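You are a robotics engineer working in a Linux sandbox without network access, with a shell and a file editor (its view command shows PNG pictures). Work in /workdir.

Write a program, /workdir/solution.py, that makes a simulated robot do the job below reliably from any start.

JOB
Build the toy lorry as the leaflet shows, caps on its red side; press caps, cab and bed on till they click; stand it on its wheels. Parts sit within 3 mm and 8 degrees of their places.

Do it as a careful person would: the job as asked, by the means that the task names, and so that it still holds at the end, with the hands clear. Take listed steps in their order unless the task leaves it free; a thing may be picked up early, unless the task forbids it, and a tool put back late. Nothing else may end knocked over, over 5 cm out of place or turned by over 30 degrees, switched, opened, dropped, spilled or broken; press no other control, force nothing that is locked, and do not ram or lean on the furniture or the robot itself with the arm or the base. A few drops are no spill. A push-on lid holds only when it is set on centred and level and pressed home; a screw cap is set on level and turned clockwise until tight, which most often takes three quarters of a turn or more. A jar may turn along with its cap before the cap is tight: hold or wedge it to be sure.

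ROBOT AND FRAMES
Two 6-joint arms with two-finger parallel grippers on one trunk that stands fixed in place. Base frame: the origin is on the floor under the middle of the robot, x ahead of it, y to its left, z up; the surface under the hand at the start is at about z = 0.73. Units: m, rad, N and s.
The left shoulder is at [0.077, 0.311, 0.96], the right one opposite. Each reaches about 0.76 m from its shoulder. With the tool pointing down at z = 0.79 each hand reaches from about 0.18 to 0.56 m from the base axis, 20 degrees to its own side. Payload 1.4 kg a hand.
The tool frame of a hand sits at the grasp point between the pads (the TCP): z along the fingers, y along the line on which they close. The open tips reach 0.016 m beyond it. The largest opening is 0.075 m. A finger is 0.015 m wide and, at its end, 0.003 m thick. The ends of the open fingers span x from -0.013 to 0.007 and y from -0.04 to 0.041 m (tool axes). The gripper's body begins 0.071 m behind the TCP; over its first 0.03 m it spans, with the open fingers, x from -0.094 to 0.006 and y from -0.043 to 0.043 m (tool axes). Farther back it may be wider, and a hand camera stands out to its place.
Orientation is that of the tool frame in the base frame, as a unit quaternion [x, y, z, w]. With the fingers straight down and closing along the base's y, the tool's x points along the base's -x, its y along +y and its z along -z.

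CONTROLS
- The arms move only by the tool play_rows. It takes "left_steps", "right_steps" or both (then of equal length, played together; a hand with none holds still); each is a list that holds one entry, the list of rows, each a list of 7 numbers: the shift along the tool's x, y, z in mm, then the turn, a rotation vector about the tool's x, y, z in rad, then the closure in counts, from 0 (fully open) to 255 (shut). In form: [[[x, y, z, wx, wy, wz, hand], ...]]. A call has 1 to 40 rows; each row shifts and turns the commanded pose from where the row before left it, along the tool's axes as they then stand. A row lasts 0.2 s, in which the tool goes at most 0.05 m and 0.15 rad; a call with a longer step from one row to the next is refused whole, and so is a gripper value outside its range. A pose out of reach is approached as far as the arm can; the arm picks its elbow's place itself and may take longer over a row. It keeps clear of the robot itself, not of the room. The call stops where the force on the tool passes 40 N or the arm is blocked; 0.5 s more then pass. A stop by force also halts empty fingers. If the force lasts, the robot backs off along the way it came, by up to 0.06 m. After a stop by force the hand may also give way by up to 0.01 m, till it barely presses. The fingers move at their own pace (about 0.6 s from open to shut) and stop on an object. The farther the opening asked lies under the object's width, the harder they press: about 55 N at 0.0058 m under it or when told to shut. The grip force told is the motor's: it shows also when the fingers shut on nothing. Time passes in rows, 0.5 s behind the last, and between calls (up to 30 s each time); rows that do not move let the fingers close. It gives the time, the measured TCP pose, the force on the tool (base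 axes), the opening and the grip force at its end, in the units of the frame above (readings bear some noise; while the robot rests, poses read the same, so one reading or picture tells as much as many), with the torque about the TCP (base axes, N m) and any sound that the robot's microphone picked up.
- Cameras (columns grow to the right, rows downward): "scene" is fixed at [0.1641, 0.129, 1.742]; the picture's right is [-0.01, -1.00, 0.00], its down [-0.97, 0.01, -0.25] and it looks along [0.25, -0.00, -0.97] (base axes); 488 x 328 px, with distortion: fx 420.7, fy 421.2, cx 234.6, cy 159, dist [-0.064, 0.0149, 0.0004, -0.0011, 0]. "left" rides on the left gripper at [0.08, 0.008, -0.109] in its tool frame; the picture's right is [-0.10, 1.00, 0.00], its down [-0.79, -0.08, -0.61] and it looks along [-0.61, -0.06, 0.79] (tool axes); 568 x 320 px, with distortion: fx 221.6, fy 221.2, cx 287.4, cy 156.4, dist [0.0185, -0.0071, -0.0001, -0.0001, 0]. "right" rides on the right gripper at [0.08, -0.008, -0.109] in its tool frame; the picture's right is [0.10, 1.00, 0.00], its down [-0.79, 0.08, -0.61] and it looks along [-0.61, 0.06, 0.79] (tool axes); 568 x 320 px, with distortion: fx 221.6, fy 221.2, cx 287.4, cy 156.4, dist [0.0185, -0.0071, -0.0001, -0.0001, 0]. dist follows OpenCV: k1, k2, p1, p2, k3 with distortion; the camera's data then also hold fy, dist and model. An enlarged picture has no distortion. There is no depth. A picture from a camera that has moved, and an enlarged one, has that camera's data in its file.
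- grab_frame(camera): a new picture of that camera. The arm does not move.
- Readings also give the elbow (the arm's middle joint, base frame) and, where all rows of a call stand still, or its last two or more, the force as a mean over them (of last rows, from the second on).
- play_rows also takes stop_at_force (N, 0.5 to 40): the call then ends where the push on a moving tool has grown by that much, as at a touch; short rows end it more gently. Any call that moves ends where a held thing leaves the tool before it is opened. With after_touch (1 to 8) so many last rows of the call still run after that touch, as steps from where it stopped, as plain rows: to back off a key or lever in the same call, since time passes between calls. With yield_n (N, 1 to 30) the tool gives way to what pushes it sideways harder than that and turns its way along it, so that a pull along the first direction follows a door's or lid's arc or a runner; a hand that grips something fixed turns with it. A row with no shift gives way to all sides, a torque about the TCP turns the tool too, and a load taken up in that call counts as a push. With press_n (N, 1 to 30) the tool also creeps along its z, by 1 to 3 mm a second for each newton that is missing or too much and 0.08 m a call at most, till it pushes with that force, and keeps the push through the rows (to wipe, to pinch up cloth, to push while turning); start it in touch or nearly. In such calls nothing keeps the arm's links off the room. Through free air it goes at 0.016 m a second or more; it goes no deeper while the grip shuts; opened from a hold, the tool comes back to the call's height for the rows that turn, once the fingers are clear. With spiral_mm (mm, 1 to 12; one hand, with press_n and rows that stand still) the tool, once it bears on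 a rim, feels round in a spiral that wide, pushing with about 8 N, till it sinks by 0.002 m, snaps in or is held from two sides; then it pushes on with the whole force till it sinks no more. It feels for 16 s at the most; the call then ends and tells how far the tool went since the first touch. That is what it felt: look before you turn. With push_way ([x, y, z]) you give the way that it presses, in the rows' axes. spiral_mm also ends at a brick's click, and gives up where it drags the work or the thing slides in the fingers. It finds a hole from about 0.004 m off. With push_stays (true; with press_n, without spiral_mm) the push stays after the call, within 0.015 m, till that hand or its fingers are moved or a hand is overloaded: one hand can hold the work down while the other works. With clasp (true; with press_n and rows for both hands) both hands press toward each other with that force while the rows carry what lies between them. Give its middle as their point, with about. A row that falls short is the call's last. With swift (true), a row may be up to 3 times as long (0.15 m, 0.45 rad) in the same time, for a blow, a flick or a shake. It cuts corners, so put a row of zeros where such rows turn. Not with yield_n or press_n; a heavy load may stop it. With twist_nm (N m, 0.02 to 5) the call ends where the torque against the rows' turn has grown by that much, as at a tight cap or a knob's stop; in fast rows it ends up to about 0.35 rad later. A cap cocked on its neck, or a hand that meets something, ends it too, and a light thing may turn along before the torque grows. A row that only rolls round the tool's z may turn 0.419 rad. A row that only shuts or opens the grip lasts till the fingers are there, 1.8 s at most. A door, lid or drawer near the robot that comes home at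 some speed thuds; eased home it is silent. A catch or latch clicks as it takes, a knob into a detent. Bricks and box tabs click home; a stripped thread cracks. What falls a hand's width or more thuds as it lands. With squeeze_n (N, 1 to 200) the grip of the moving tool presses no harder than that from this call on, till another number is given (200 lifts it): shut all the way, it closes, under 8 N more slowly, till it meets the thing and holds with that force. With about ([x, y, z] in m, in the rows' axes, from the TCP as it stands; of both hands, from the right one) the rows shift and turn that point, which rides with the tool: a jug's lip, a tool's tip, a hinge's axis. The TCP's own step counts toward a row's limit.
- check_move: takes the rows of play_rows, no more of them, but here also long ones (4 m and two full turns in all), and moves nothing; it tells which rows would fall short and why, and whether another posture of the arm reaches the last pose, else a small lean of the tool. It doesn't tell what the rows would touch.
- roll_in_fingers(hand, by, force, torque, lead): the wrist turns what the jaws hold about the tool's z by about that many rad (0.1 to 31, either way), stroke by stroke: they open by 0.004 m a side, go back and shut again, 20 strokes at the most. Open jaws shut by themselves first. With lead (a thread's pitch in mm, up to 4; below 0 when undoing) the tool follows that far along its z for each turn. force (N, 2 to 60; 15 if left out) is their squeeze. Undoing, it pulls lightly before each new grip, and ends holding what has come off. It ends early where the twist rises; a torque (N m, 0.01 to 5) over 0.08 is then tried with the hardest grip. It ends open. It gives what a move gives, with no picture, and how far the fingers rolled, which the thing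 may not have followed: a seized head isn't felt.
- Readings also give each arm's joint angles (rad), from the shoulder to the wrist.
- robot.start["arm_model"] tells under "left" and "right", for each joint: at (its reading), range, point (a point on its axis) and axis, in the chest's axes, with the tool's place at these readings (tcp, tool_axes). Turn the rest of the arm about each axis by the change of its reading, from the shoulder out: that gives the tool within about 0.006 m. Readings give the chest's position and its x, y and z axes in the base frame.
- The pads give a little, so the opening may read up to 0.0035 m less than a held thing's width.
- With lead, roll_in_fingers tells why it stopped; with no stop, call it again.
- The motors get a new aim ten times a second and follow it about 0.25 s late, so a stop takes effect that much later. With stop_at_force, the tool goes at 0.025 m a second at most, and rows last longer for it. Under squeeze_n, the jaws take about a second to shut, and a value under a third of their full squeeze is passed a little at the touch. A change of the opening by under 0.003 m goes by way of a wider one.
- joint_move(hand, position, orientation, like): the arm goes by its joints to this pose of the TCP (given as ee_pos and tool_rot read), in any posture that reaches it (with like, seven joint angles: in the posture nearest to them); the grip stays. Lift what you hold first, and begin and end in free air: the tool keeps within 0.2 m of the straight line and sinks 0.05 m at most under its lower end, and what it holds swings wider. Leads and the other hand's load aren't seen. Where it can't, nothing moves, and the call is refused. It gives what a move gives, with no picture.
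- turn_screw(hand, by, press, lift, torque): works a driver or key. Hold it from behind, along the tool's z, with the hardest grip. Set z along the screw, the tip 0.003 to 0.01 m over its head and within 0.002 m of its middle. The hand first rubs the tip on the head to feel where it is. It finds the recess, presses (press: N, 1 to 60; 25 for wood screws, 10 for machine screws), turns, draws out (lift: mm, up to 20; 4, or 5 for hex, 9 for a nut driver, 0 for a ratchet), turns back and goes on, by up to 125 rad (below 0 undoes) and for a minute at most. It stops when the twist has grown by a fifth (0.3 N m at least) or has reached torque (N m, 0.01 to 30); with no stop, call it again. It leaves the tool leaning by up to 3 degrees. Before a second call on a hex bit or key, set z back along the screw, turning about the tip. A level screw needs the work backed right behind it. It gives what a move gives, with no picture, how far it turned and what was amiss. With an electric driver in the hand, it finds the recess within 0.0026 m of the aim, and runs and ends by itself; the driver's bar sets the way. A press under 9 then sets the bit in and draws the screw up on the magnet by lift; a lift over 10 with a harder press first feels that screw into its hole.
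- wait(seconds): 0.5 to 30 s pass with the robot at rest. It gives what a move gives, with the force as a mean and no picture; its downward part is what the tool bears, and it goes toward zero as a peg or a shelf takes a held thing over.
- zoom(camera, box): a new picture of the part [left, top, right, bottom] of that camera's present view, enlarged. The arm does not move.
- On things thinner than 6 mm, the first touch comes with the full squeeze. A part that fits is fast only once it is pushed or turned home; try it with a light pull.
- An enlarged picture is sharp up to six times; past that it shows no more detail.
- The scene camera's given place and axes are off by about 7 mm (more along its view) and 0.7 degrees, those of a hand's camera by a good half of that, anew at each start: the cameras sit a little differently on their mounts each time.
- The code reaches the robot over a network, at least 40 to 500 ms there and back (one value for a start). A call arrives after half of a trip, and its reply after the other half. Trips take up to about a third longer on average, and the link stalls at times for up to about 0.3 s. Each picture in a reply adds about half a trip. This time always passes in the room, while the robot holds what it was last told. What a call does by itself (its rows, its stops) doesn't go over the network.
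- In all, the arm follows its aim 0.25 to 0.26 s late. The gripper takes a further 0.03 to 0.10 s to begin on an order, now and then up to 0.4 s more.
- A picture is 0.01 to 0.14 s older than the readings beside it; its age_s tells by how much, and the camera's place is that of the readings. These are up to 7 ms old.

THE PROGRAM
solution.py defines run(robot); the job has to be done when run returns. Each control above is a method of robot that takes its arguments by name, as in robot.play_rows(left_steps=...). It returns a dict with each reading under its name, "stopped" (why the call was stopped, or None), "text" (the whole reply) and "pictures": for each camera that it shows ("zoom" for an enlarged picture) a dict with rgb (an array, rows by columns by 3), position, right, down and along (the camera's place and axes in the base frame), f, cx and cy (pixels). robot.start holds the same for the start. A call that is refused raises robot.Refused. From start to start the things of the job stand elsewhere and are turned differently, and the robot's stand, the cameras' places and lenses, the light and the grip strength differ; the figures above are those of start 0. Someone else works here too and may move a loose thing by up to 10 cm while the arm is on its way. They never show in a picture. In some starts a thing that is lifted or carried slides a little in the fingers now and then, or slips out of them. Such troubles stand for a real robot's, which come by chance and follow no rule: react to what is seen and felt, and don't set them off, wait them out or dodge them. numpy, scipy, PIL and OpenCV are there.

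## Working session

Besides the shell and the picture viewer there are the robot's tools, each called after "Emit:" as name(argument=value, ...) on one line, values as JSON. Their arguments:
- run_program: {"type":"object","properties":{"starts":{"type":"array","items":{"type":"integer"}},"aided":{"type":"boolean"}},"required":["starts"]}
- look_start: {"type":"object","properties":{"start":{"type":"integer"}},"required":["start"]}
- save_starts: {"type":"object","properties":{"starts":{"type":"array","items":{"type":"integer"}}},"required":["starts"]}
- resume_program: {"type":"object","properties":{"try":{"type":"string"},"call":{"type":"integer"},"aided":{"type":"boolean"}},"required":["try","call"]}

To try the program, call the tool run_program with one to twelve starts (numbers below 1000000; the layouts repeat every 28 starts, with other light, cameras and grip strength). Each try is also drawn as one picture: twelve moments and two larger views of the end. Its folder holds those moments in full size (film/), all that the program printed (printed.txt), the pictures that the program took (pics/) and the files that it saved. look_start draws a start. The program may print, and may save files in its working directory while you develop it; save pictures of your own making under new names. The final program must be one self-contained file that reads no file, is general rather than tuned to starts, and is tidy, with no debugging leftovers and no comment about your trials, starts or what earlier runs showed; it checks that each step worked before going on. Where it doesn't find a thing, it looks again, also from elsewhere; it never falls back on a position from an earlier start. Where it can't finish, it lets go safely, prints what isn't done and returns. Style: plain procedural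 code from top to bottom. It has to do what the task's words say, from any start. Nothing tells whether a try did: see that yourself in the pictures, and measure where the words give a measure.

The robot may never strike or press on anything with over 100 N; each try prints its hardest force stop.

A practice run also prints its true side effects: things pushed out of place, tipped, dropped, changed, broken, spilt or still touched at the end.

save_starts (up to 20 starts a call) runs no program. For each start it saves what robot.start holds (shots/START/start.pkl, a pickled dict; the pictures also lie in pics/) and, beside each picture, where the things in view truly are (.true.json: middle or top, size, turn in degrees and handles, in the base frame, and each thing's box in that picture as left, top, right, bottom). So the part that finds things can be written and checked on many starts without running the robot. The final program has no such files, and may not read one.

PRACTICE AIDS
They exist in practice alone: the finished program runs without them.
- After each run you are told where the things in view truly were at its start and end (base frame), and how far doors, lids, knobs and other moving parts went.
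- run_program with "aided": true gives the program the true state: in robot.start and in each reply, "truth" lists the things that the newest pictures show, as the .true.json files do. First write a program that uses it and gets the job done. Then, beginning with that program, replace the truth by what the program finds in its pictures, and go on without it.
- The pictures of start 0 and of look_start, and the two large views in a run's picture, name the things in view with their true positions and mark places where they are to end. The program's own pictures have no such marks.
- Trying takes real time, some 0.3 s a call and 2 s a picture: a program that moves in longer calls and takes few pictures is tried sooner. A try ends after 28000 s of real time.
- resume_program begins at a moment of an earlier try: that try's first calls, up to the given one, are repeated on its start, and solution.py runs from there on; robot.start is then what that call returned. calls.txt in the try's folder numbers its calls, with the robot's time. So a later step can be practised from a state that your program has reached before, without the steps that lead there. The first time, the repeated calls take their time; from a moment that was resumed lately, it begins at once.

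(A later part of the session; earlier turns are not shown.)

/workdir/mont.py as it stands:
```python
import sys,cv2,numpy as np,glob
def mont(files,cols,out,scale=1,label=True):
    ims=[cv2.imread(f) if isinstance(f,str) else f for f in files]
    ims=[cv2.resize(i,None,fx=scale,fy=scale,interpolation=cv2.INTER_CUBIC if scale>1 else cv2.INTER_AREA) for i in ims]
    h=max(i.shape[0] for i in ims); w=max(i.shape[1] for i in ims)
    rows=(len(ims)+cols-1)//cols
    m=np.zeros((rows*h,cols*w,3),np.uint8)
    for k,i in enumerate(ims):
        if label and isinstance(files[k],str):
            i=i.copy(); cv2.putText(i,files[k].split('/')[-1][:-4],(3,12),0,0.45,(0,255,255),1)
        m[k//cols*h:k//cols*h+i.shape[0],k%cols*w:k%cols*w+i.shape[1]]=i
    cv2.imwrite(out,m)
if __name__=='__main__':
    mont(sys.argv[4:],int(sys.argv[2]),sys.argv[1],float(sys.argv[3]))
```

Emit:
run_program(starts=[21,22,23,24,25,26,27], aided=true)

```text
start 21: the program ran to its end; ended at 876 s after 573 calls; force stops 0; side effects: none; picture: runs/031_start21/film.png
truly, at the start (base frame, m): lorry chassis middle [0.469, -0.351, 0.742], turned -80.0 degrees; steel axle middle [0.45, -0.035, 0.799], turned -90.0 degrees; toy wheel middle [0.33, 0.196, 0.737], turned 84.0 degrees; short spacer middle [0.381, -0.142, 0.737], turned 115.0 degrees; toy wheel middle [0.329, 0.087, 0.737], turned 27.0 degrees; short spacer middle [0.553, 0.021, 0.737], turned 26.0 degrees; steel axle middle [0.45, -0.145, 0.799], turned -90.0 degrees; toy wheel middle [0.217, 0.212, 0.737], turned 140.0 degrees; short spacer middle [0.262, 0.029, 0.737], turned 91.0 degrees; toy wheel middle [0.196, -0.007, 0.737], turned 176.0 degrees; short spacer middle [0.281, 0.259, 0.737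], turned -109.0 degrees; red cap middle [0.39, -0.504, 0.737], turned -57.0 degrees; red cap middle [0.419, -0.226, 0.737], turned -71.0 degrees; lorry cab middle [0.283, -0.262, 0.755], turned 128.0 degrees; load bed middle [0.303, -0.085, 0.744], turned -22.0 degrees
truly, at the end (base frame, m): lorry chassis middle [0.302, 0.148, 0.758], turned 178.0 degrees; steel axle middle [0.247, 0.149, 0.755], turned -2.0 degrees; toy wheel middle [0.246, 0.105, 0.756], turned 178.0 degrees; short spacer middle [0.357, 0.117, 0.755], turned 178.0 degrees; toy wheel middle [0.356, 0.103, 0.756], turned -2.0 degrees; short spacer middle [0.247, 0.12, 0.755], turned 178.0 degrees; steel axle middle [0.357, 0.147, 0.755], turned -2.0 degrees; toy wheel middle [0.249, 0.193, 0.756], turned -2.0 degrees; short spacer middle [0.358, 0.177, 0.755], turned 178.0 degrees; toy wheel middle [0.359, 0.191, 0.756], turned -2.0 degrees; short spacer middle [0.248, 0.179, 0.755], turned -2.0 degrees; red cap middle [0.249, 0.208, 0.755], turned 178.0 degrees; red cap middle [0.359, 0.205, 0.755], turned -2.0 degrees; lorry cab middle [0.249, 0.149, 0.789], turned 178.0 degrees; load bed middle [0.335, 0.147, 0.778], turned -1.0 degrees
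The lorry is built and stands on its wheels.

start 22: the program ran to its end; ended at 653 s after 509 calls; force stops 0; side effects: none; picture: runs/031_start22/film.png
truly, at the start (base frame, m): lorry chassis middle [0.385, -0.095, 0.742], turned -94.0 degrees; steel axle middle [0.55, -0.035, 0.799], turned -90.0 degrees; toy wheel middle [0.653, -0.138, 0.737], turned 94.0 degrees; short spacer middle [0.455, 0.201, 0.737], turned 11.0 degrees; toy wheel middle [0.38, 0.094, 0.737], turned 75.0 degrees; short spacer middle [0.441, -0.166, 0.737], turned -23.0 degrees; steel axle middle [0.55, -0.145, 0.799], turned -90.0 degrees; toy wheel middle [0.311, -0.147, 0.737], turned 78.0 degrees; short spacer middle [0.437, -0.055, 0.737], turned 173.0 degrees; toy wheel middle [0.577, 0.289, 0.737], turned -142.0 degrees; short spacer middle [0.337, 0.162, 0.737], turned 73.0 degrees; red cap middle [0.298, -0.25, 0.737], turned 23.0 degrees; red cap middle [0.409, -0.399, 0.737], turned -3.0 degrees; lorry cab middle [0.383, -0.245, 0.755], turned -46.0 degrees; load bed middle [0.521, -0.338, 0.744], turned 6.0 degrees
truly, at the end (base frame, m): lorry chassis middle [0.369, 0.002, 0.758], turned 91.0 degrees; steel axle middle [0.367, 0.057, 0.755], turned -89.0 degrees; toy wheel middle [0.324, 0.056, 0.756], turned 91.0 degrees; short spacer middle [0.399, -0.052, 0.755], turned -89.0 degrees; toy wheel middle [0.411, 0.058, 0.756], turned 91.0 degrees; short spacer middle [0.34, -0.054, 0.755], turned -89.0 degrees; steel axle middle [0.37, -0.053, 0.755], turned -89.0 degrees; toy wheel middle [0.326, -0.054, 0.756], turned 91.0 degrees; short spacer middle [0.338, 0.057, 0.755], turned -89.0 degrees; toy wheel middle [0.413, -0.052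, 0.756], turned -89.0 degrees; short spacer middle [0.397, 0.057, 0.755], turned 91.0 degrees; red cap middle [0.426, 0.058, 0.755], turned -89.0 degrees; red cap middle [0.428, -0.052, 0.755], turned 91.0 degrees; lorry cab middle [0.368, 0.055, 0.789], turned 91.0 degrees; load bed middle [0.369, -0.031, 0.778], turned 91.0 degrees
The lorry is built and stands on its wheels.

start 23: the program ran to its end; ended at 681 s after 408 calls; force stops 0; side effects: none; picture: runs/031_start23/film.png
truly, at the start (base frame, m): lorry chassis middle [0.489, -0.263, 0.742], turned 3.0 degrees; steel axle middle [0.5, 0.115, 0.799], turned -90.0 degrees; toy wheel middle [0.329, -0.135, 0.737], turned 101.0 degrees; short spacer middle [0.397, 0.455, 0.737], turned -79.0 degrees; toy wheel middle [0.321, 0.226, 0.737], turned 160.0 degrees; short spacer middle [0.226, 0.191, 0.737], turned -114.0 degrees; steel axle middle [0.5, 0.005, 0.799], turned -90.0 degrees; toy wheel middle [0.556, 0.288, 0.737], turned 69.0 degrees; short spacer middle [0.535, 0.113, 0.737], turned 130.0 degrees; toy wheel middle [0.411, 0.178, 0.737], turned 94.0 degrees; short spacer middle [0.579, -0.056, 0.737], turned -19.0 degrees; red cap middle [0.282, -0.205, 0.737], turned -157.0 degrees; red cap middle [0.416, -0.127, 0.737], turned 47.0 degrees; lorry cab middle [0.409, -0.429, 0.755], turned -63.0 degrees; load bed middle [0.302, -0.302, 0.744], turned 81.0 degrees
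truly, at the end (base frame, m): lorry chassis middle [0.497, 0.06, 0.798], turned 90.0 degrees; steel axle middle [0.5, 0.115, 0.799], turned -90.0 degrees; toy wheel middle [0.329, -0.135, 0.737], turned 101.0 degrees; short spacer middle [0.501, 0.005, 0.827], turned -164.0 degrees; toy wheel middle [0.321, 0.226, 0.737], turned 160.0 degrees; short spacer middle [0.5, 0.115, 0.769], turned -54.0 degrees; steel axle middle [0.5, 0.005, 0.799], turned -90.0 degrees; toy wheel middle [0.5, 0.115, 0.755], turned 48.0 degrees; short spacer middle [0.535, 0.113, 0.737], turned 130.0 degrees; toy wheel middle [0.5, 0.005, 0.755], turned 77.0 degrees; short spacer middle [0.5, 0.005, 0.769], turned -9.0 degrees; lorry cab middle [0.409, -0.429, 0.755], turned -63.0 degrees; load bed middle [0.302, -0.302, 0.744], turned 81.0 degrees
Setback: the spacer does not show under the fingers.
Setback: the spacer does not show under the fingers.
Setback: the spacer does not show under the fingers.
Setback: the spacer does not show under the fingers.
Setback: the spacer does not show under the fingers.
Setback: stopped in row 12 (left hand): the arm was blocked; the commanded pose is now the measured one.
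Setback: stopped in row 1 (left hand): the arm was blocked; the commanded pose is now the measured one.
Setback: stopped in row 17 (left hand): the arm was blocked; the commanded pose is now the measured one.
Setback: the spacer does not show under the fingers.
Setback: stopped in row 16 (left hand): the arm was blocked; the commanded pose is now the measured one.
Not done: put a spacer on axle 2 (layer 4); put a wheel on axle 1 (layer 5); put a wheel on axle 2 (layer 5); put a cap on axle 1 (layer 6); put a cap on axle 2 (layer 6); stand the lorry on its wheels; press the cab on; press the bed on.

start 24: the program ran to its end; ended at 1014 s after 603 calls; force stops 0; side effects: none; picture: runs/031_start24/film.png
truly, at the start (base frame, m): lorry chassis middle [0.345, -0.043, 0.742], turned -102.0 degrees; steel axle middle [0.45, 0.015, 0.799], turned -90.0 degrees; toy wheel middle [0.246, 0.316, 0.737], turned 146.0 degrees; short spacer middle [0.198, -0.168, 0.737], turned 164.0 degrees; toy wheel middle [0.244, -0.022, 0.737], turned -13.0 degrees; short spacer middle [0.521, 0.185, 0.737], turned -78.0 degrees; steel axle middle [0.45, -0.095, 0.799], turned -90.0 degrees; toy wheel middle [0.398, 0.265, 0.737], turned -107.0 degrees; short spacer middle [0.412, 0.151, 0.737], turned 75.0 degrees; toy wheel middle [0.354, 0.103, 0.737], turned 159.0 degrees; short spacer middle [0.429, 0.375, 0.737], turned 41.0 degrees; red cap middle [0.415, -0.175, 0.737], turned -127.0 degrees; red cap middle [0.324, -0.318, 0.737], turned -30.0 degrees; lorry cab middle [0.262, -0.334, 0.755], turned 91.0 degrees; load bed middle [0.549, -0.245, 0.744], turned -108.0 degrees
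truly, at the end (base frame, m): lorry chassis middle [0.447, -0.041, 0.798], turned 90.0 degrees; steel axle middle [0.45, 0.015, 0.799], turned -90.0 degrees; toy wheel middle [0.45, 0.014, 0.841], turned 45.0 degrees; short spacer middle [0.451, 0.015, 0.827], turned -150.0 degrees; toy wheel middle [0.451, -0.096, 0.755], turned 17.0 degrees; short spacer middle [0.451, 0.014, 0.769], turned -86.0 degrees; steel axle middle [0.45, -0.095, 0.799], turned -90.0 degrees; toy wheel middle [0.45, -0.096, 0.841], turned -152.0 degrees; short spacer middle [0.451, -0.096, 0.769], turned 55.0 degrees; toy wheel middle [0.451, 0.015, 0.755], turned 146.0 degrees; short spacer middle [0.451, -0.096, 0.827], turned -44.0 degrees; red cap middle [0.45, -0.096, 0.857], turned -80.0 degrees; red cap middle [0.45, 0.014, 0.857], turned 2.0 degrees; lorry cab middle [0.262, -0.334, 0.755], turned 91.0 degrees; load bed middle [0.549, -0.245, 0.744], turned -108.0 degrees
Setback: the fingers missed the chassis.
Setback: the fingers missed the chassis.
Setback: the fingers missed the chassis.
Setback: the fingers missed the chassis.
Setback: the fingers missed the chassis.
Setback: the fingers missed the chassis.
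Setback: the fingers missed the chassis.
Setback: the fingers missed the chassis.
Not done: stand the lorry on its wheels; press the cab on; press the bed on.

start 25: the program ran to its end; ended at 610 s after 484 calls; force stops 0; side effects: none; picture: runs/031_start25/film.png
truly, at the start (base frame, m): lorry chassis middle [0.341, -0.029, 0.742], turned 27.0 degrees; steel axle middle [0.5, 0.065, 0.799], turned -90.0 degrees; toy wheel middle [0.523, 0.176, 0.737], turned 9.0 degrees; short spacer middle [0.584, 0.038, 0.737], turned -44.0 degrees; toy wheel middle [0.274, 0.17, 0.737], turned -157.0 degrees; short spacer middle [0.4, 0.286, 0.737], turned -107.0 degrees; steel axle middle [0.5, -0.045, 0.799], turned -90.0 degrees; toy wheel middle [0.419, 0.129, 0.737], turned 52.0 degrees; short spacer middle [0.502, 0.264, 0.737], turned 26.0 degrees; toy wheel middle [0.341, 0.416, 0.737], turned 139.0 degrees; short spacer middle [0.67, 0.238, 0.737], turned 91.0 degrees; red cap middle [0.47, -0.364, 0.737], turned 89.0 degrees; red cap middle [0.295, -0.317, 0.737], turned -165.0 degrees; lorry cab middle [0.51, -0.173, 0.755], turned 157.0 degrees; load bed middle [0.273, -0.158, 0.744], turned 10.0 degrees
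truly, at the end (base frame, m): lorry chassis middle [0.322, 0.002, 0.758], turned 151.0 degrees; steel axle middle [0.273, 0.029, 0.755], turned -29.0 degrees; toy wheel middle [0.252, -0.01, 0.756], turned 129.0 degrees; short spacer middle [0.355, -0.051, 0.755], turned -29.0 degrees; toy wheel middle [0.391, 0.013, 0.756], turned 151.0 degrees; short spacer middle [0.384, 0.001, 0.755], turned -29.0 degrees; steel axle middle [0.37, -0.025, 0.755], turned -29.0 degrees; toy wheel middle [0.348, -0.064, 0.756], turned 151.0 degrees; toy wheel middle [0.295, 0.067, 0.756], turned 151.0 degrees; short spacer middle [0.288, 0.055, 0.755], turned 151.0 degrees; red cap middle [0.398, 0.026, 0.756], turned 151.0 degrees; lorry cab middle [0.275, 0.028, 0.789], turned 151.0 degrees; load bed middle [0.351, -0.014, 0.778], turned -29.0 degrees
The lorry is built and stands on its wheels.

start 26: the program ran to its end; ended at 897 s after 567 calls; force stops 0; side effects: none; picture: runs/031_start26/film.png
truly, at the start (base frame, m): lorry chassis middle [0.328, 0.131, 0.742], turned 80.0 degrees; steel axle middle [0.6, 0.015, 0.799], turned -90.0 degrees; toy wheel middle [0.393, 0.381, 0.737], turned 24.0 degrees; short spacer middle [0.486, -0.243, 0.737], turned -150.0 degrees; toy wheel middle [0.406, -0.013, 0.737], turned 112.0 degrees; short spacer middle [0.572, 0.088, 0.737], turned 50.0 degrees; steel axle middle [0.6, -0.095, 0.799], turned -90.0 degrees; toy wheel middle [0.494, 0.317, 0.737], turned 143.0 degrees; short spacer middle [0.582, 0.279, 0.737], turned -113.0 degrees; toy wheel middle [0.434, 0.118, 0.737], turned -124.0 degrees; short spacer middle [0.469, 0.004, 0.737], turned 16.0 degrees; red cap middle [0.441, -0.316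, 0.737], turned -41.0 degrees; red cap middle [0.522, -0.391, 0.737], turned 53.0 degrees; lorry cab middle [0.404, -0.386, 0.755], turned -174.0 degrees; load bed middle [0.405, -0.214, 0.744], turned 102.0 degrees
truly, at the end (base frame, m): lorry chassis middle [0.371, 0.016, 0.758], turned -87.0 degrees; steel axle middle [0.374, -0.039, 0.755], turned 93.0 degrees; toy wheel middle [0.33, -0.041, 0.756], turned 93.0 degrees; short spacer middle [0.339, 0.069, 0.755], turned 93.0 degrees; toy wheel middle [0.413, 0.074, 0.756], turned -87.0 degrees; short spacer middle [0.404, -0.037, 0.755], turned -87.0 degrees; steel axle middle [0.369, 0.071, 0.755], turned 94.0 degrees; toy wheel middle [0.325, 0.069, 0.756], turned -87.0 degrees; toy wheel middle [0.418, -0.036, 0.756], turned 93.0 degrees; short spacer middle [0.399, 0.073, 0.755], turned -87.0 degrees; red cap middle [0.311, 0.068, 0.755], turned 94.0 degrees; red cap middle [0.316, -0.042, 0.755], turned -87.0 degrees; lorry cab middle [0.374, -0.037, 0.789], turned -86.0 degrees; load bed middle [0.369, 0.049, 0.778], turned 93.0 degrees
Setback: the bed is not where it was.
The lorry is built and stands on its wheels.

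start 27: the program ran to its end; ended at 792 s after 494 calls; force stops 0; side effects: none; picture: runs/031_start27/film.png
truly, at the start (base frame, m): lorry chassis middle [0.344, 0.062, 0.742], turned -111.0 degrees; steel axle middle [0.5, 0.165, 0.799], turned -90.0 degrees; toy wheel middle [0.587, 0.185, 0.737], turned -179.0 degrees; short spacer middle [0.258, 0.131, 0.737], turned 87.0 degrees; toy wheel middle [0.557, 0.373, 0.737], turned 26.0 degrees; short spacer middle [0.436, 0.05, 0.737], turned 96.0 degrees; steel axle middle [0.5, 0.055, 0.799], turned -90.0 degrees; toy wheel middle [0.286, 0.23, 0.737], turned -79.0 degrees; short spacer middle [0.31, 0.175, 0.737], turned -76.0 degrees; toy wheel middle [0.269, 0.45, 0.737], turned 96.0 degrees; short spacer middle [0.527, 0.531, 0.737], turned 0.0 degrees; red cap middle [0.531, -0.074, 0.737], turned 59.0 degrees; red cap middle [0.246, -0.027, 0.737], turned 36.0 degrees; lorry cab middle [0.382, -0.239, 0.755], turned -20.0 degrees; load bed middle [0.468, -0.332, 0.744], turned 0.0 degrees
truly, at the end (base frame, m): lorry chassis middle [0.357, -0.026, 0.758], turned 120.0 degrees; steel axle middle [0.33, 0.022, 0.755], turned -60.0 degrees; toy wheel middle [0.292, 0.001, 0.756], turned 120.0 degrees; short spacer middle [0.356, 0.037, 0.755], turned 119.0 degrees; toy wheel middle [0.368, 0.044, 0.756], turned -60.0 degrees; short spacer middle [0.304, 0.007, 0.755], turned 119.0 degrees; steel axle middle [0.384, -0.073, 0.755], turned -61.0 degrees; toy wheel middle [0.346, -0.094, 0.756], turned -61.0 degrees; short spacer middle [0.358, -0.088, 0.755], turned -61.0 degrees; toy wheel middle [0.423, -0.052, 0.756], turned -61.0 degrees; short spacer middle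 [0.411, -0.059, 0.755], turned -61.0 degrees; red cap middle [0.381, 0.051, 0.755], turned 120.0 degrees; red cap middle [0.435, -0.045, 0.756], turned 119.0 degrees; lorry cab middle [0.331, 0.021, 0.789], turned 120.0 degrees; load bed middle [0.373, -0.054, 0.778], turned 120.0 degrees
The lorry is built and stands on its wheels.
```

```bash
cd /workdir && sed -n 1,12p runs/031_start23/log.txt | cut -c1-330; grep -n "STEP 8 " -A60 runs/031_start23/log.txt | cut -c1-200
```

```text
   3     3 STEP 0 g cpu 0
  57    83 NOTICED spacer [548.9  79.7  -0.1] [-0.  0.  1.] 1 (0.89, 0.02, 0.75)
  58    83 SEARCHED spacer 4 calls 22 whe17(327,-155) cab14(386,-456) jig29(510,29) whe22(429,153) whe15(342,207) bed11(288,-320) cha20(479,-294) whe17(580,253) lea0(652,9 up[0. 1. 0.]) cap12(414,-153) cap7(274,-222) spa14(582,-92) spa8(433,430) spa6(245,178) spa3(549,80)
  58    83 SURVEY whe17(327,-155) cab14(386,-456) jig29(510,29) whe22(429,153) whe15(342,207) bed11(288,-320) cha20(479,-294) whe17(580,253) lea0(652,9 up[0. 1. 0.]) cap12(414,-153) cap7(274,-222) spa14(582,-92) spa8(433,430) spa6(245,178) spa3(549,80)
  58    83 STEP 1 bring_near cpu 19
  58    83 MOVE cost 19.5 ('spacer', 'table') cpu 8
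  58    83 PICK spacer left [548.8  79.9 729.9] up [-0.  0.  1.] dir 0 gripcost 14.0 w11
  62   106 UNEXPECTED view
  63   106 UNEXPECTED view
  64   106 UNEXPECTED view
  65   106 NUDGED wheel [ 4.9 -4.6 -6.2 -0.2  0.7 -0.3] 1.00/4.3 -> 1.00/2.3
  65   106 NUDGED axle [ 1.  -0.2  0.8 -0.7  1.2  1. ] 0.89/5.7 -> 0.92/3.5
148: 259   390 STEP 8 fit_on_axle spacer 1 0.07200000000000001 cpu 81
149- 259   390 MOVE cost 54.7 ('spacer', 'table') cpu 17
150- 259   390 PICK spacer left [550.5  79.2 729.9] up [-0.  0.  1.] dir 0 gripcost 14.0 w11
151- 262   411 UNEXPECTED view
152- 263   411 UNEXPECTED view
153- 264   411 UNEXPECTED view
154- 265   411 UNEXPECTED view
155- 266   411 UNEXPECTED view
156- 267   411 UNEXPECTED view
157- 268   411 UNEXPECTED view
158- 269   411 UNEXPECTED view
159- 269   411  at lean 22 q [-13.  72.  33.  66.  19. -16.] | cha-0.57/6.1 axl-0.21/2.6 axl-0.49/1.2 spa-0.50/1.0
160- 270   411  check False tool z 77 | 
161- 272   417  check False tool z 41 | 
162- 272   417 SETBACK the spacer does not show under the fingers
163- 273   419  push 0 F [-1.1 -0.8 -0.6] at 
164- 278   427 NOTICED wheel [364.4 204.2   0. ] [ 0. -0.  1.] 17 (0.91, 0.2, 1.0)
165- 290   442 UNEXPECTED view
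166- 291   442 UNEXPECTED view
167- 292   442 UNEXPECTED view
168- 293   442 UNEXPECTED view
169- 294   442 UNEXPECTED view
170- 295   442 UNEXPECTED view
171- 296   442 UNEXPECTED view
172- 297   442 UNEXPECTED view
173- 297   442 NOTICED wheel [344.9 208.2  -0. ] [ 0. -0.  1.] 18 (1.0, 0.04, 1.0)
174- 298   442 NOTICED spacer [550.5  79.   -0.1] [-0.  0.  1.] 1 (0.91, 0.02, 0.73)
175- 299   442 SEARCHED spacer 1 calls 24 whe20(328,-155) cab18(387,-456) jig56(512,29) bed13(289,-320) lea0(652,9 up[0. 1. 0.]) cap22(415,-153) cap8(275,-222) whe18(345,208) spa3(551,79)
176- 299   442 MOVE cost 59.9 ('spacer', 'table') cpu 17
177- 299   442 PICK spacer left [550.8  79.1 729.9] up [-0.  0.  1.] dir 0 gripcost 14.0 w11
178- 302   469 UNEXPECTED view
179- 303   469 UNEXPECTED view
180- 304   469 UNEXPECTED view
181- 305   469 UNEXPECTED view
182- 306   469 UNEXPECTED view
183- 307   469 UNEXPECTED view
184- 308   469 UNEXPECTED view
185- 309   469 UNEXPECTED view
186- 309   469  at lean 22 q [-13.  72.  35.  66.  19. -16.] | whe-0.37/2.9 cha-0.74/5.4 whe-0.34/3.9 axl-0.51/2.9 axl-0.59/2.7 spa-0.53/1.7
187- 310   469  check False tool z 65 | 
188- 312   475  check False tool z 40 | 
189- 312   475 SETBACK the spacer does not show under the fingers
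190- 313   477  push 0 F [-1.6  0.4 -0.1] at 
191- 318   484 NOTICED wheel [365.7 203.8   0. ] [ 0. -0.  1.] 19 (0.93, 0.23, 1.0)
192- 330   498 UNEXPECTED view
193- 331   498 UNEXPECTED view
194- 332   498 UNEXPECTED view
195- 333   498 UNEXPECTED view
196- 334   498 UNEXPECTED view
197- 335   498 UNEXPECTED view
198- 336   498 UNEXPECTED view
199- 337   498 UNEXPECTED view
200- 337   498 NOTICED wheel [344.6 207.9  -0. ] [0. 0. 1.] 20 (1.0, 0.03, 1.0)
201- 338   498 NOTICED spacer [550.6  79.1  -0.1] [-0.  0.  1.] 1 (0.9, 0.01, 0.71)
202- 339   498 SEARCHED spacer 1 calls 24 whe22(328,-155) cab20(387,-456) jig61(512,28) bed15(289,-320) lea0(652,9 up[0. 1. 0.]) cap25(415,-154) cap9(275,-222) whe20(345,208) spa3(551,79)
203- 339   498 MOVE cost 64.2 ('spacer', 'table') cpu 19
204- 339   498 PICK spacer left [550.6  78.8 729.9] up [-0.  0.  1.] dir 0 gripcost 12.0 w11
205- 342   528 NOTICED spacer [ 623.5 -234.1   -0.1] [-0. -0.  1.] 1 (0.75, 0.02, 0.62)
206- 343   528  at lean 15 q [-19.  73.  30.  69.  -3. -18.] | jig+0.75/1.8 whe-0.33/2.7 cha+0.78/4.2 whe+1.00/3.6 axl+0.72/1.2
207- 344   528  check False tool z 63 | 
208- 346   531  check False tool z 34 | spa-0.02/0.6
```

```bash
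cd /workdir && grep -n "STEP 13 " -A48 runs/031_start24/log.txt | cut -c1-220
```

```text
253: 417   567 STEP 13 stand_lorry cpu 104
254- 418   567  look_for chassis True [ 0.3 -8.9 68. ] cha+0.95/1.1 whe+1.00/1.4 cap+1.00/0.7
255- 418   567 MOVE cost 23.4 ('chassis', 'table') cpu 4
256- 418   567 PICK chassis left [462.5 -27.  797.8] up [-0. -1.  0.] dir 36.0 gripcost 0.0 w44
257- 421   582  at lean 90 q [-66.  53. 114. -77. -65.  87.] | cha+0.72/1.4 jig+1.00/1.2 whe+0.97/0.5 whe+0.96/0.4 cap+1.00/0.2 whe+0.97/0.6 whe+1.00/1.4 cap+0.86/0.2
258- 422   582  check True tool z 158 | cha+0.73/1.2 jig+0.99/0.5 whe+0.93/0.4 whe+0.97/0.3 cap+0.84/1.0 whe+0.97/0.7 spa+1.00/0.6 whe+0.99/0.8 cap+0.97/0.2
259- 424   584  check True tool z 158 | cha+0.74/1.1 jig+0.99/0.2 whe+0.93/0.3 whe+0.97/0.4 cap+0.84/0.4 whe+0.95/0.4 spa+1.00/0.2 whe+0.99/0.9 cap+0.94/0.4
260- 426   586  check True tool z 158 | cha+0.70/1.0 jig+0.99/0.3 whe+0.93/0.2 whe+0.97/0.2 cap+0.84/0.3 whe+0.96/0.2 whe+0.99/0.6 cap+0.90/0.3
261- 428   590  check True tool z 141 | cha+0.73/0.8 whe+0.98/1.1 cap+0.84/0.1 whe+0.93/0.5 spa+1.00/0.4 whe+0.96/0.6 cap+1.00/0.1
262- 432   600  settled 4 [ -0.   -1.5 -57.3]
263- 433   600  check True tool z 126 | cha+0.77/0.9 jig+1.00/1.7 spa+1.00/0.3 whe+0.81/1.1 cap+0.85/1.3 whe+0.91/0.6 whe+1.00/0.9 cap+0.97/2.0
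264- 437   611  settled 4 [ -0.5   0.2 -56.5]
265- 438   612 SETBACK the fingers missed the chassis
266- 439   616  push 0 F [ 0.8 -0.7 -1.5] at 
267- 441   624 MOVE cost 28.0 ('chassis', 'table') cpu 5
268- 441   624 PICK chassis left [462.5 -27.1 797.8] up [-0. -1.  0.] dir 36.0 gripcost 1.6 w44
269- 444   631  at lean 90 q [-68.  43. 112. -62. -76.  85.] | cha+0.75/0.7 jig+1.00/1.0 whe+1.00/0.4 whe+0.93/0.5 whe+0.95/0.6 whe+0.93/0.4 cap+1.00/0.6
270- 445   631  check True tool z 222 | cha+0.89/1.5 whe+0.91/0.4 whe+0.98/0.5 whe+0.98/0.5 spa+1.00/0.3 whe+0.98/0.6 cap+1.00/1.0
271- 447   636  check True tool z 192 | cha+0.76/1.0 whe+0.98/0.8 whe+0.94/0.9 spa+0.89/0.4 whe+0.99/0.4 cap+1.00/0.8
272- 449   640  check True tool z 158 | cha+0.88/1.0 jig+1.00/1.1 whe+1.00/0.8 cap+1.00/0.8 whe+0.95/0.3 spa+1.00/0.3 whe+1.00/0.7 cap+1.00/0.8
273- 451   644  check True tool z 134 | cha+0.86/0.4 jig+1.00/0.5 whe+0.94/0.6 cap+0.90/0.4 whe+0.97/0.6 whe+0.99/0.7 cap+1.00/0.8
274- 455   654  settled 4 [  8.3   5.2 -55.9]
275- 456   654  check True tool z 126 | cha+0.92/2.4 jig+1.00/1.1 whe-0.58/5.2 cap-0.32/0.4 whe+0.90/2.2 whe-0.59/2.2 cap-0.63/4.7
276- 460   664  settled 4 [  4.7  -7.  -48.5]
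277- 461   666 SETBACK the fingers missed the chassis
278- 462   669  push 0 F [ 1.2 -1.2 -0.5] at 
279- 464   677 MOVE cost 31.8 ('chassis', 'table') cpu 5
280- 464   677 PICK chassis left [462.3 -27.7 797.8] up [-0. -1.  0.] dir 36.0 gripcost 0.0 w44
281- 467   684  at lean 90 q [-68.  39. 116. -67. -68.  87.] | cha+0.74/1.5 whe+0.94/0.4 whe+0.98/1.3 cap+1.00/0.5 whe+0.99/0.8 cap+1.00/0.1
282- 468   684  check True tool z 238 | cha+0.88/1.9 whe+0.95/1.1 whe+0.99/1.2 cap+1.00/0.9 whe+0.98/0.8 cap+0.97/0.4
283- 470   689  check True tool z 187 | cha+0.76/1.6 whe+0.94/1.4 whe+0.96/0.8 whe+0.99/1.1 cap+0.97/0.9
284- 472   694  check True tool z 150 | cha+0.83/2.2 jig+1.00/0.8 whe+1.00/0.6 cap+0.79/0.3 whe+1.00/1.9 whe+0.97/0.9 cap+0.93/0.5
285- 474   697  check True tool z 137 | cha+0.77/1.4 jig+1.00/0.4 whe+0.98/0.6 cap+0.89/0.3 whe+0.97/1.5 whe+0.98/1.1 cap+0.97/0.5
286- 478   708  settled 4 [  2.1  -7.1 -57.3]
287- 479   708  check True tool z 127 | cha+0.85/2.2 jig+1.00/1.1 whe+0.67/1.7 cap+1.00/0.4 whe+0.94/2.0 spa+1.00/0.3 whe+0.98/2.7 cap+1.00/0.5
288- 483   718  settled 4 [  7.6   2.  -56.6]
289- 484   720 SETBACK the fingers missed the chassis
290- 485   723  push 0 F [ 0.5 -0.8 -1.1] at 
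291- 487   731 MOVE cost 37.2 ('chassis', 'table') cpu 4
292- 487   731 PICK chassis left [462.  -27.5 797.8] up [-0. -1.  0.] dir 36.0 gripcost 1.6 w44
293- 490   738  at lean 90 q [-68.  42. 112. -61. -76.  84.] | cha+0.71/0.9 jig+1.00/0.8 whe+0.96/0.4 whe+0.96/0.4 whe+0.94/0.6 whe+0.93/0.3 cap+1.00/0.4
294- 491   738  check True tool z 222 | cha+0.86/1.2 whe+0.86/0.2 spa+1.00/0.2 whe+0.98/0.4 whe+0.97/0.5 spa+1.00/0.4 whe+0.93/0.8 cap+0.96/0.7
295- 493   743  check True tool z 192 | cha+0.72/1.2 whe+0.98/0.7 spa+1.00/0.2 whe+0.97/0.8 spa+1.00/0.2 whe+1.00/0.6 cap+0.96/0.6
296- 495   747  check True tool z 157 | cha+0.93/1.9 jig+1.00/1.0 whe+0.97/0.6 cap+1.00/0.6 whe+0.97/0.5 spa+1.00/0.4 whe+1.00/0.5 cap+1.00/1.1
297- 497   751  check True tool z 131 | cha+0.90/0.5 jig+1.00/1.3 whe+1.00/0.5 cap+0.95/1.0 whe+0.91/0.8 spa+1.00/0.6 whe+1.00/0.6 cap+1.00/0.8
298- 501   761  settled 4 [ 16.    6.9 -48.3]
299- 502   761  check True tool z 117 | cha+0.87/1.7 jig+0.99/0.8 whe+0.87/1.0 cap+0.89/1.4 whe+0.90/0.6 spa+1.00/0.3 spa+1.00/0.3 whe+0.94/0.5 cap+1.00/0.7
300- 506   771  settled 4 [  3.8  -3.1 -46.5]
301- 507   772 SETBACK the fingers missed the chassis
```

```bash
cd /workdir && sed -n 7,24p runs/031_start23/log.txt | cut -c1-200; python3 mont.py v/m.png 3 0.8 runs/031_start23/pics/{062,063,064,065,262,265,269,272,309}_zoom.png 2>&1 | tail -1; ls runs/031_start23/pics | sed -n 60,80p | tr '\n' ' '; grep "^261 " -A22 runs/031_start23/texts.txt | cut -c1-200;  grep "^423 " -A22 runs/031_start24/texts.txt | cut -c1-250
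```

```text
  58    83 PICK spacer left [548.8  79.9 729.9] up [-0.  0.  1.] dir 0 gripcost 14.0 w11
  62   106 UNEXPECTED view
  63   106 UNEXPECTED view
  64   106 UNEXPECTED view
  65   106 NUDGED wheel [ 4.9 -4.6 -6.2 -0.2  0.7 -0.3] 1.00/4.3 -> 1.00/2.3
  65   106 NUDGED axle [ 1.  -0.2  0.8 -0.7  1.2  1. ] 0.89/5.7 -> 0.92/3.5
  65   106 NOTICED spacer [579.7 -91.2  -0.1] [-0. -0.  1.] 15 (1.0, 0.08, 1.0)
  65   106  at lean 22 q [-13.  72.  34.  65.  19. -16.] | jig+0.87/3.4 cha+0.68/2.6 whe+1.00/2.3 axl+0.92/3.5 axl+0.91/3.6 spa-0.50/1.5 spa+1.00/1.2
  66   106  check False tool z 72 | axl-0.44/3.4 spa-0.26/2.2
  68   111  check False tool z 49 | spa-0.29/1.2
  68   111 SETBACK the spacer does not show under the fingers
  69   113  push 0 F [-0.6 -0.1  0.1] at 
  71   116 STEP 2 fit_on_axle wheel 0 0.0 cpu 39
  71   116 MOVE cost 3.5 ('wheel', 'axle') cpu 4
  71   116 PICK wheel left [431.6 151.2 730. ] up [0. 0. 1.] dir 0 gripcost 0.0 w52
  74   131  at lean 30 q [-18.  25. 123.   8.  -2.  -7.] | jig+0.96/1.5 whe+0.99/1.1 cha+0.59/0.9 whe+1.00/2.1 axl+1.00/0.2 axl+1.00/0.3 cap+1.00/0.5 spa+0.90/0.7
  75   131  check True tool z 70 | whe+1.00/2.0
  77   134  check True tool z 32 | whe+0.99/1.3

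063_zoom.png 064_zoom.json 064_zoom.png 069_zoom.json 069_zoom.png 070_zoom.json 070_zoom.png 075_zoom.json 075_zoom.png 076_zoom.json 076_zoom.png 078_zoom.json 078_zoom.png 079_zoom.json 079_zoom.png 080_zoom.json 080_zoom.png 082_zoom.json 082_zoom.png 090_zoom.json 090_zoom.png 261 play_rows {} t: 410.9
left_ee_pos: [0.5492, 0.1242, 0.8093]
left_tool_rot: [-0.021, 0.983, -0.179, 0.033]
left_contact_force: [3.3, -0.6, 0.1]
left_moment: [0.0, 0.02, 0.01]
left_width: 0.0238
left_grip_force: 0.2
left_joint angles: [0.218, 1.246, 0.0, 0.581, 1.159, 1.239, 0.286]
left_elbow: [0.324, 0.2418, 1.0442]
right_ee_pos: [0.3143, -0.4482, 1.0389]
right_tool_rot: [0.278, 0.948, -0.039, 0.149]
right_contact_force: [0.5, -0.3, -0.5]
right_moment: [-0.03, -0.02, -0.02]
right_width: 0.0546
right_grip_force: 0.2
right_joint angles: [-0.532, -0.01, 0.0, 1.592, 1.25, 1.573, 0.038]
right_elbow: [0.075, -0.3089, 1.2238]
left joints allow a turn about the tool's z of: [2.443, -1.745]
chest position: [0.0, -0.0001, 0.9601]
chest axes: [[1.0, 0.0, 0.0], [0.0, 1.0, 0.0], [0.0, 0.0, 1.0]]
271 play_rows {} t: 417.4
left_ee_pos: [0.5452, 0.1219, 0.7713]
left_tool_rot: [-0.018, 0.983, -0.181, 0.033]
423 play_rows {} t: 584.5
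left_ee_pos: [0.3977, -0.0419, 0.8897]
left_tool_rot: [0.488, 0.51, 0.482, 0.518]
left_contact_force: [-0.1, 0.3, 1.6]
left_moment: [0.04, 0.01, 0.01]
left_width: 0.0617
left_grip_force: 0.0
left_joint angles: [1.152, 0.935, 0.0, 1.981, -1.349, 2.709, -1.518]
left_elbow: [0.155, 0.088, 1.117]
left hand out of reach, approached as far as the arm can: row 1 (row 1: the arm would meet the robot's body; short by 0.004 m and 0.0 rad)
right_ee_pos: [0.2807, -0.461, 1.0278]
right_tool_rot: [0.281, 0.956, -0.018, 0.085]
right_contact_force: [1.3, -0.5, 1.5]
right_moment: [-0.02, -0.02, 0.0]
right_width: 0.0223
right_grip_force: 0.1
right_joint angles: [-0.635, 0.028, 0.0, 1.59, 1.349, 1.546, -0.063]
right_elbow: [0.0821, -0.316, 1.2239]
left joints allow a turn about the tool's z of: [0.0, -2.618]
chest position: [-0.0001, 0.0001, 0.9601]
chest axes: [[1.0, 0.0, 0.0], [0.0, 1.0, 0.0], [0.0, 0.0, 1.0]]
425 play_rows {} t: 586.1
left_ee_pos: [0.3976, -0.042, 0.8898]
```

View /workdir/v/m.png

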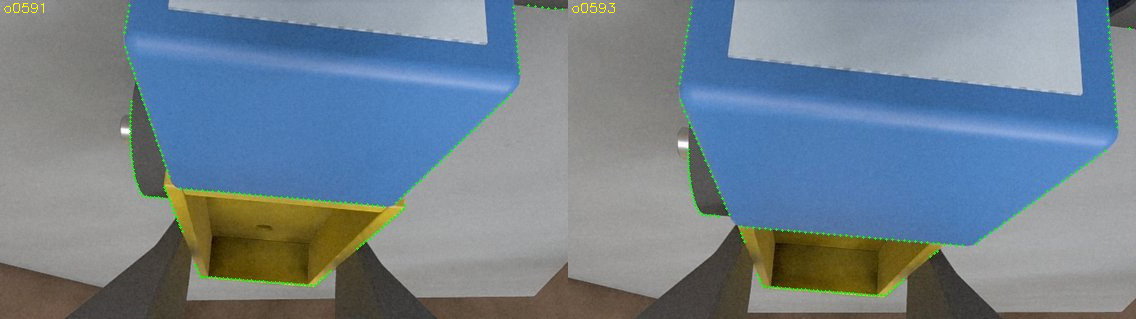

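```bash
cd /workdir && ls runs/031_start23/o00[56]*.jpg runs/031_start23/o02[67]*.jpg | tr '\n' ' '; python3 mont.py v/m.png 3 0.8 runs/031_start23/o{0057,0058,0065,0066,0068,0269,0270,0272,0346}.jpg; grep -h "out of reach" runs/0{24,25,26,27,28,31}_*/texts.txt | sed 's/.*(row [0-9]*: //; s/short by.*//' | sort | uniq -c; grep -c "out of reach" runs/0{25,26,27,28,31}_*/texts.txt
```

```text
runs/031_start23/o0050.jpg runs/031_start23/o0052.jpg runs/031_start23/o0053.jpg runs/031_start23/o0054.jpg runs/031_start23/o0057.jpg runs/031_start23/o0065.jpg runs/031_start23/o0066.jpg runs/031_start23/o0068.jpg runs/031_start23/o0269.jpg runs/031_start23/o0270.jpg runs/031_start23/o0272.jpg runs/031_start23/o0278.jpg runs/031_start23/o0279.jpg       1 joint 4 at its end (1 is at the shoulder); 
      6 the arm would meet the robot's body; 
runs/025_start8/texts.txt:0
runs/026_start1/texts.txt:3
runs/026_start11/texts.txt:0
runs/026_start12/texts.txt:0
runs/026_start13/texts.txt:0
runs/026_start37/texts.txt:0
runs/026_start5/texts.txt:0
runs/026_start6/texts.txt:0
runs/027_start13/texts.txt:0
runs/027_start14/texts.txt:0
runs/028_start15/texts.txt:0
runs/028_start16/texts.txt:0
runs/028_start17/texts.txt:0
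runs/028_start18/texts.txt:0
runs/028_start19/texts.txt:0
runs/028_start20/texts.txt:0
runs/031_start21/texts.txt:0
runs/031_start22/texts.txt:0
runs/031_start23/texts.txt:0
runs/031_start24/texts.txt:4
runs/031_start25/texts.txt:0
runs/031_start26/texts.txt:0
runs/031_start27/texts.txt:0[ WARN:0@0.012] global loadsave.cpp:275 findDecoder imread_('runs/031_start23/o0058.jpg'): can't open/read file: check file path/integrity
Traceback (most recent call last):
  File "/workdir/mont.py", line 14, in <module>
    mont(sys.argv[4:],int(sys.argv[2]),sys.argv[1],float(sys.argv[3]))
    ~~~~^^^^^^^^^^^^^^^^^^^^^^^^^^^^^^^^^^^^^^^^^^^^^^^^^^^^^^^^^^^^^^
  File "/workdir/mont.py", line 4, in mont
    ims=[cv2.resize(i,None,fx=scale,fy=scale,interpolation=cv2.INTER_CUBIC if scale>1 else cv2.INTER_AREA) for i in ims]
         ~~~~~~~~~~^^^^^^^^^^^^^^^^^^^^^^^^^^^^^^^^^^^^^^^^^^^^^^^^^^^^^^^^^^^^^^^^^^^^^^^^^^^^^^^^^^^^^^^
cv2.error: OpenCV(4.12.0) /io/opencv/modules/imgproc/src/resize.cpp:4208: error: (-215:Assertion failed) !ssize.empty() in function 'resize'
```

View /workdir/v/m.png

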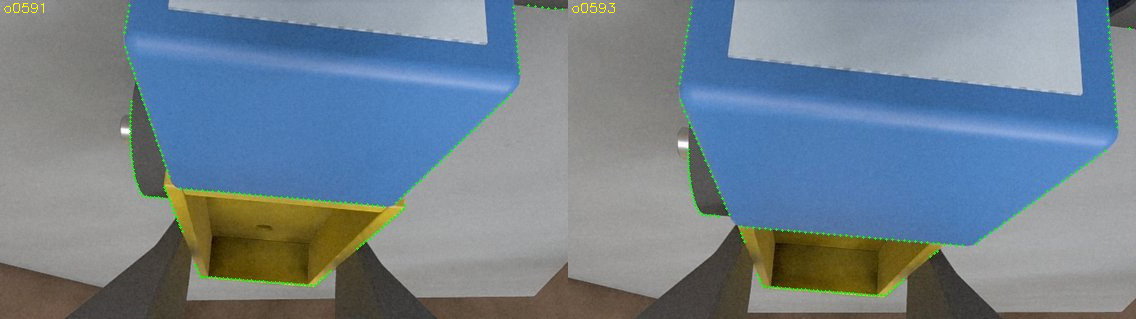

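```bash
cd /workdir && rm v/m.png; python3 mont.py v/m.png 3 0.8 runs/031_start23/o{0054,0057,0065,0066,0068,0269,0270,0272,0346}.jpg
```

```text
(no output)
```

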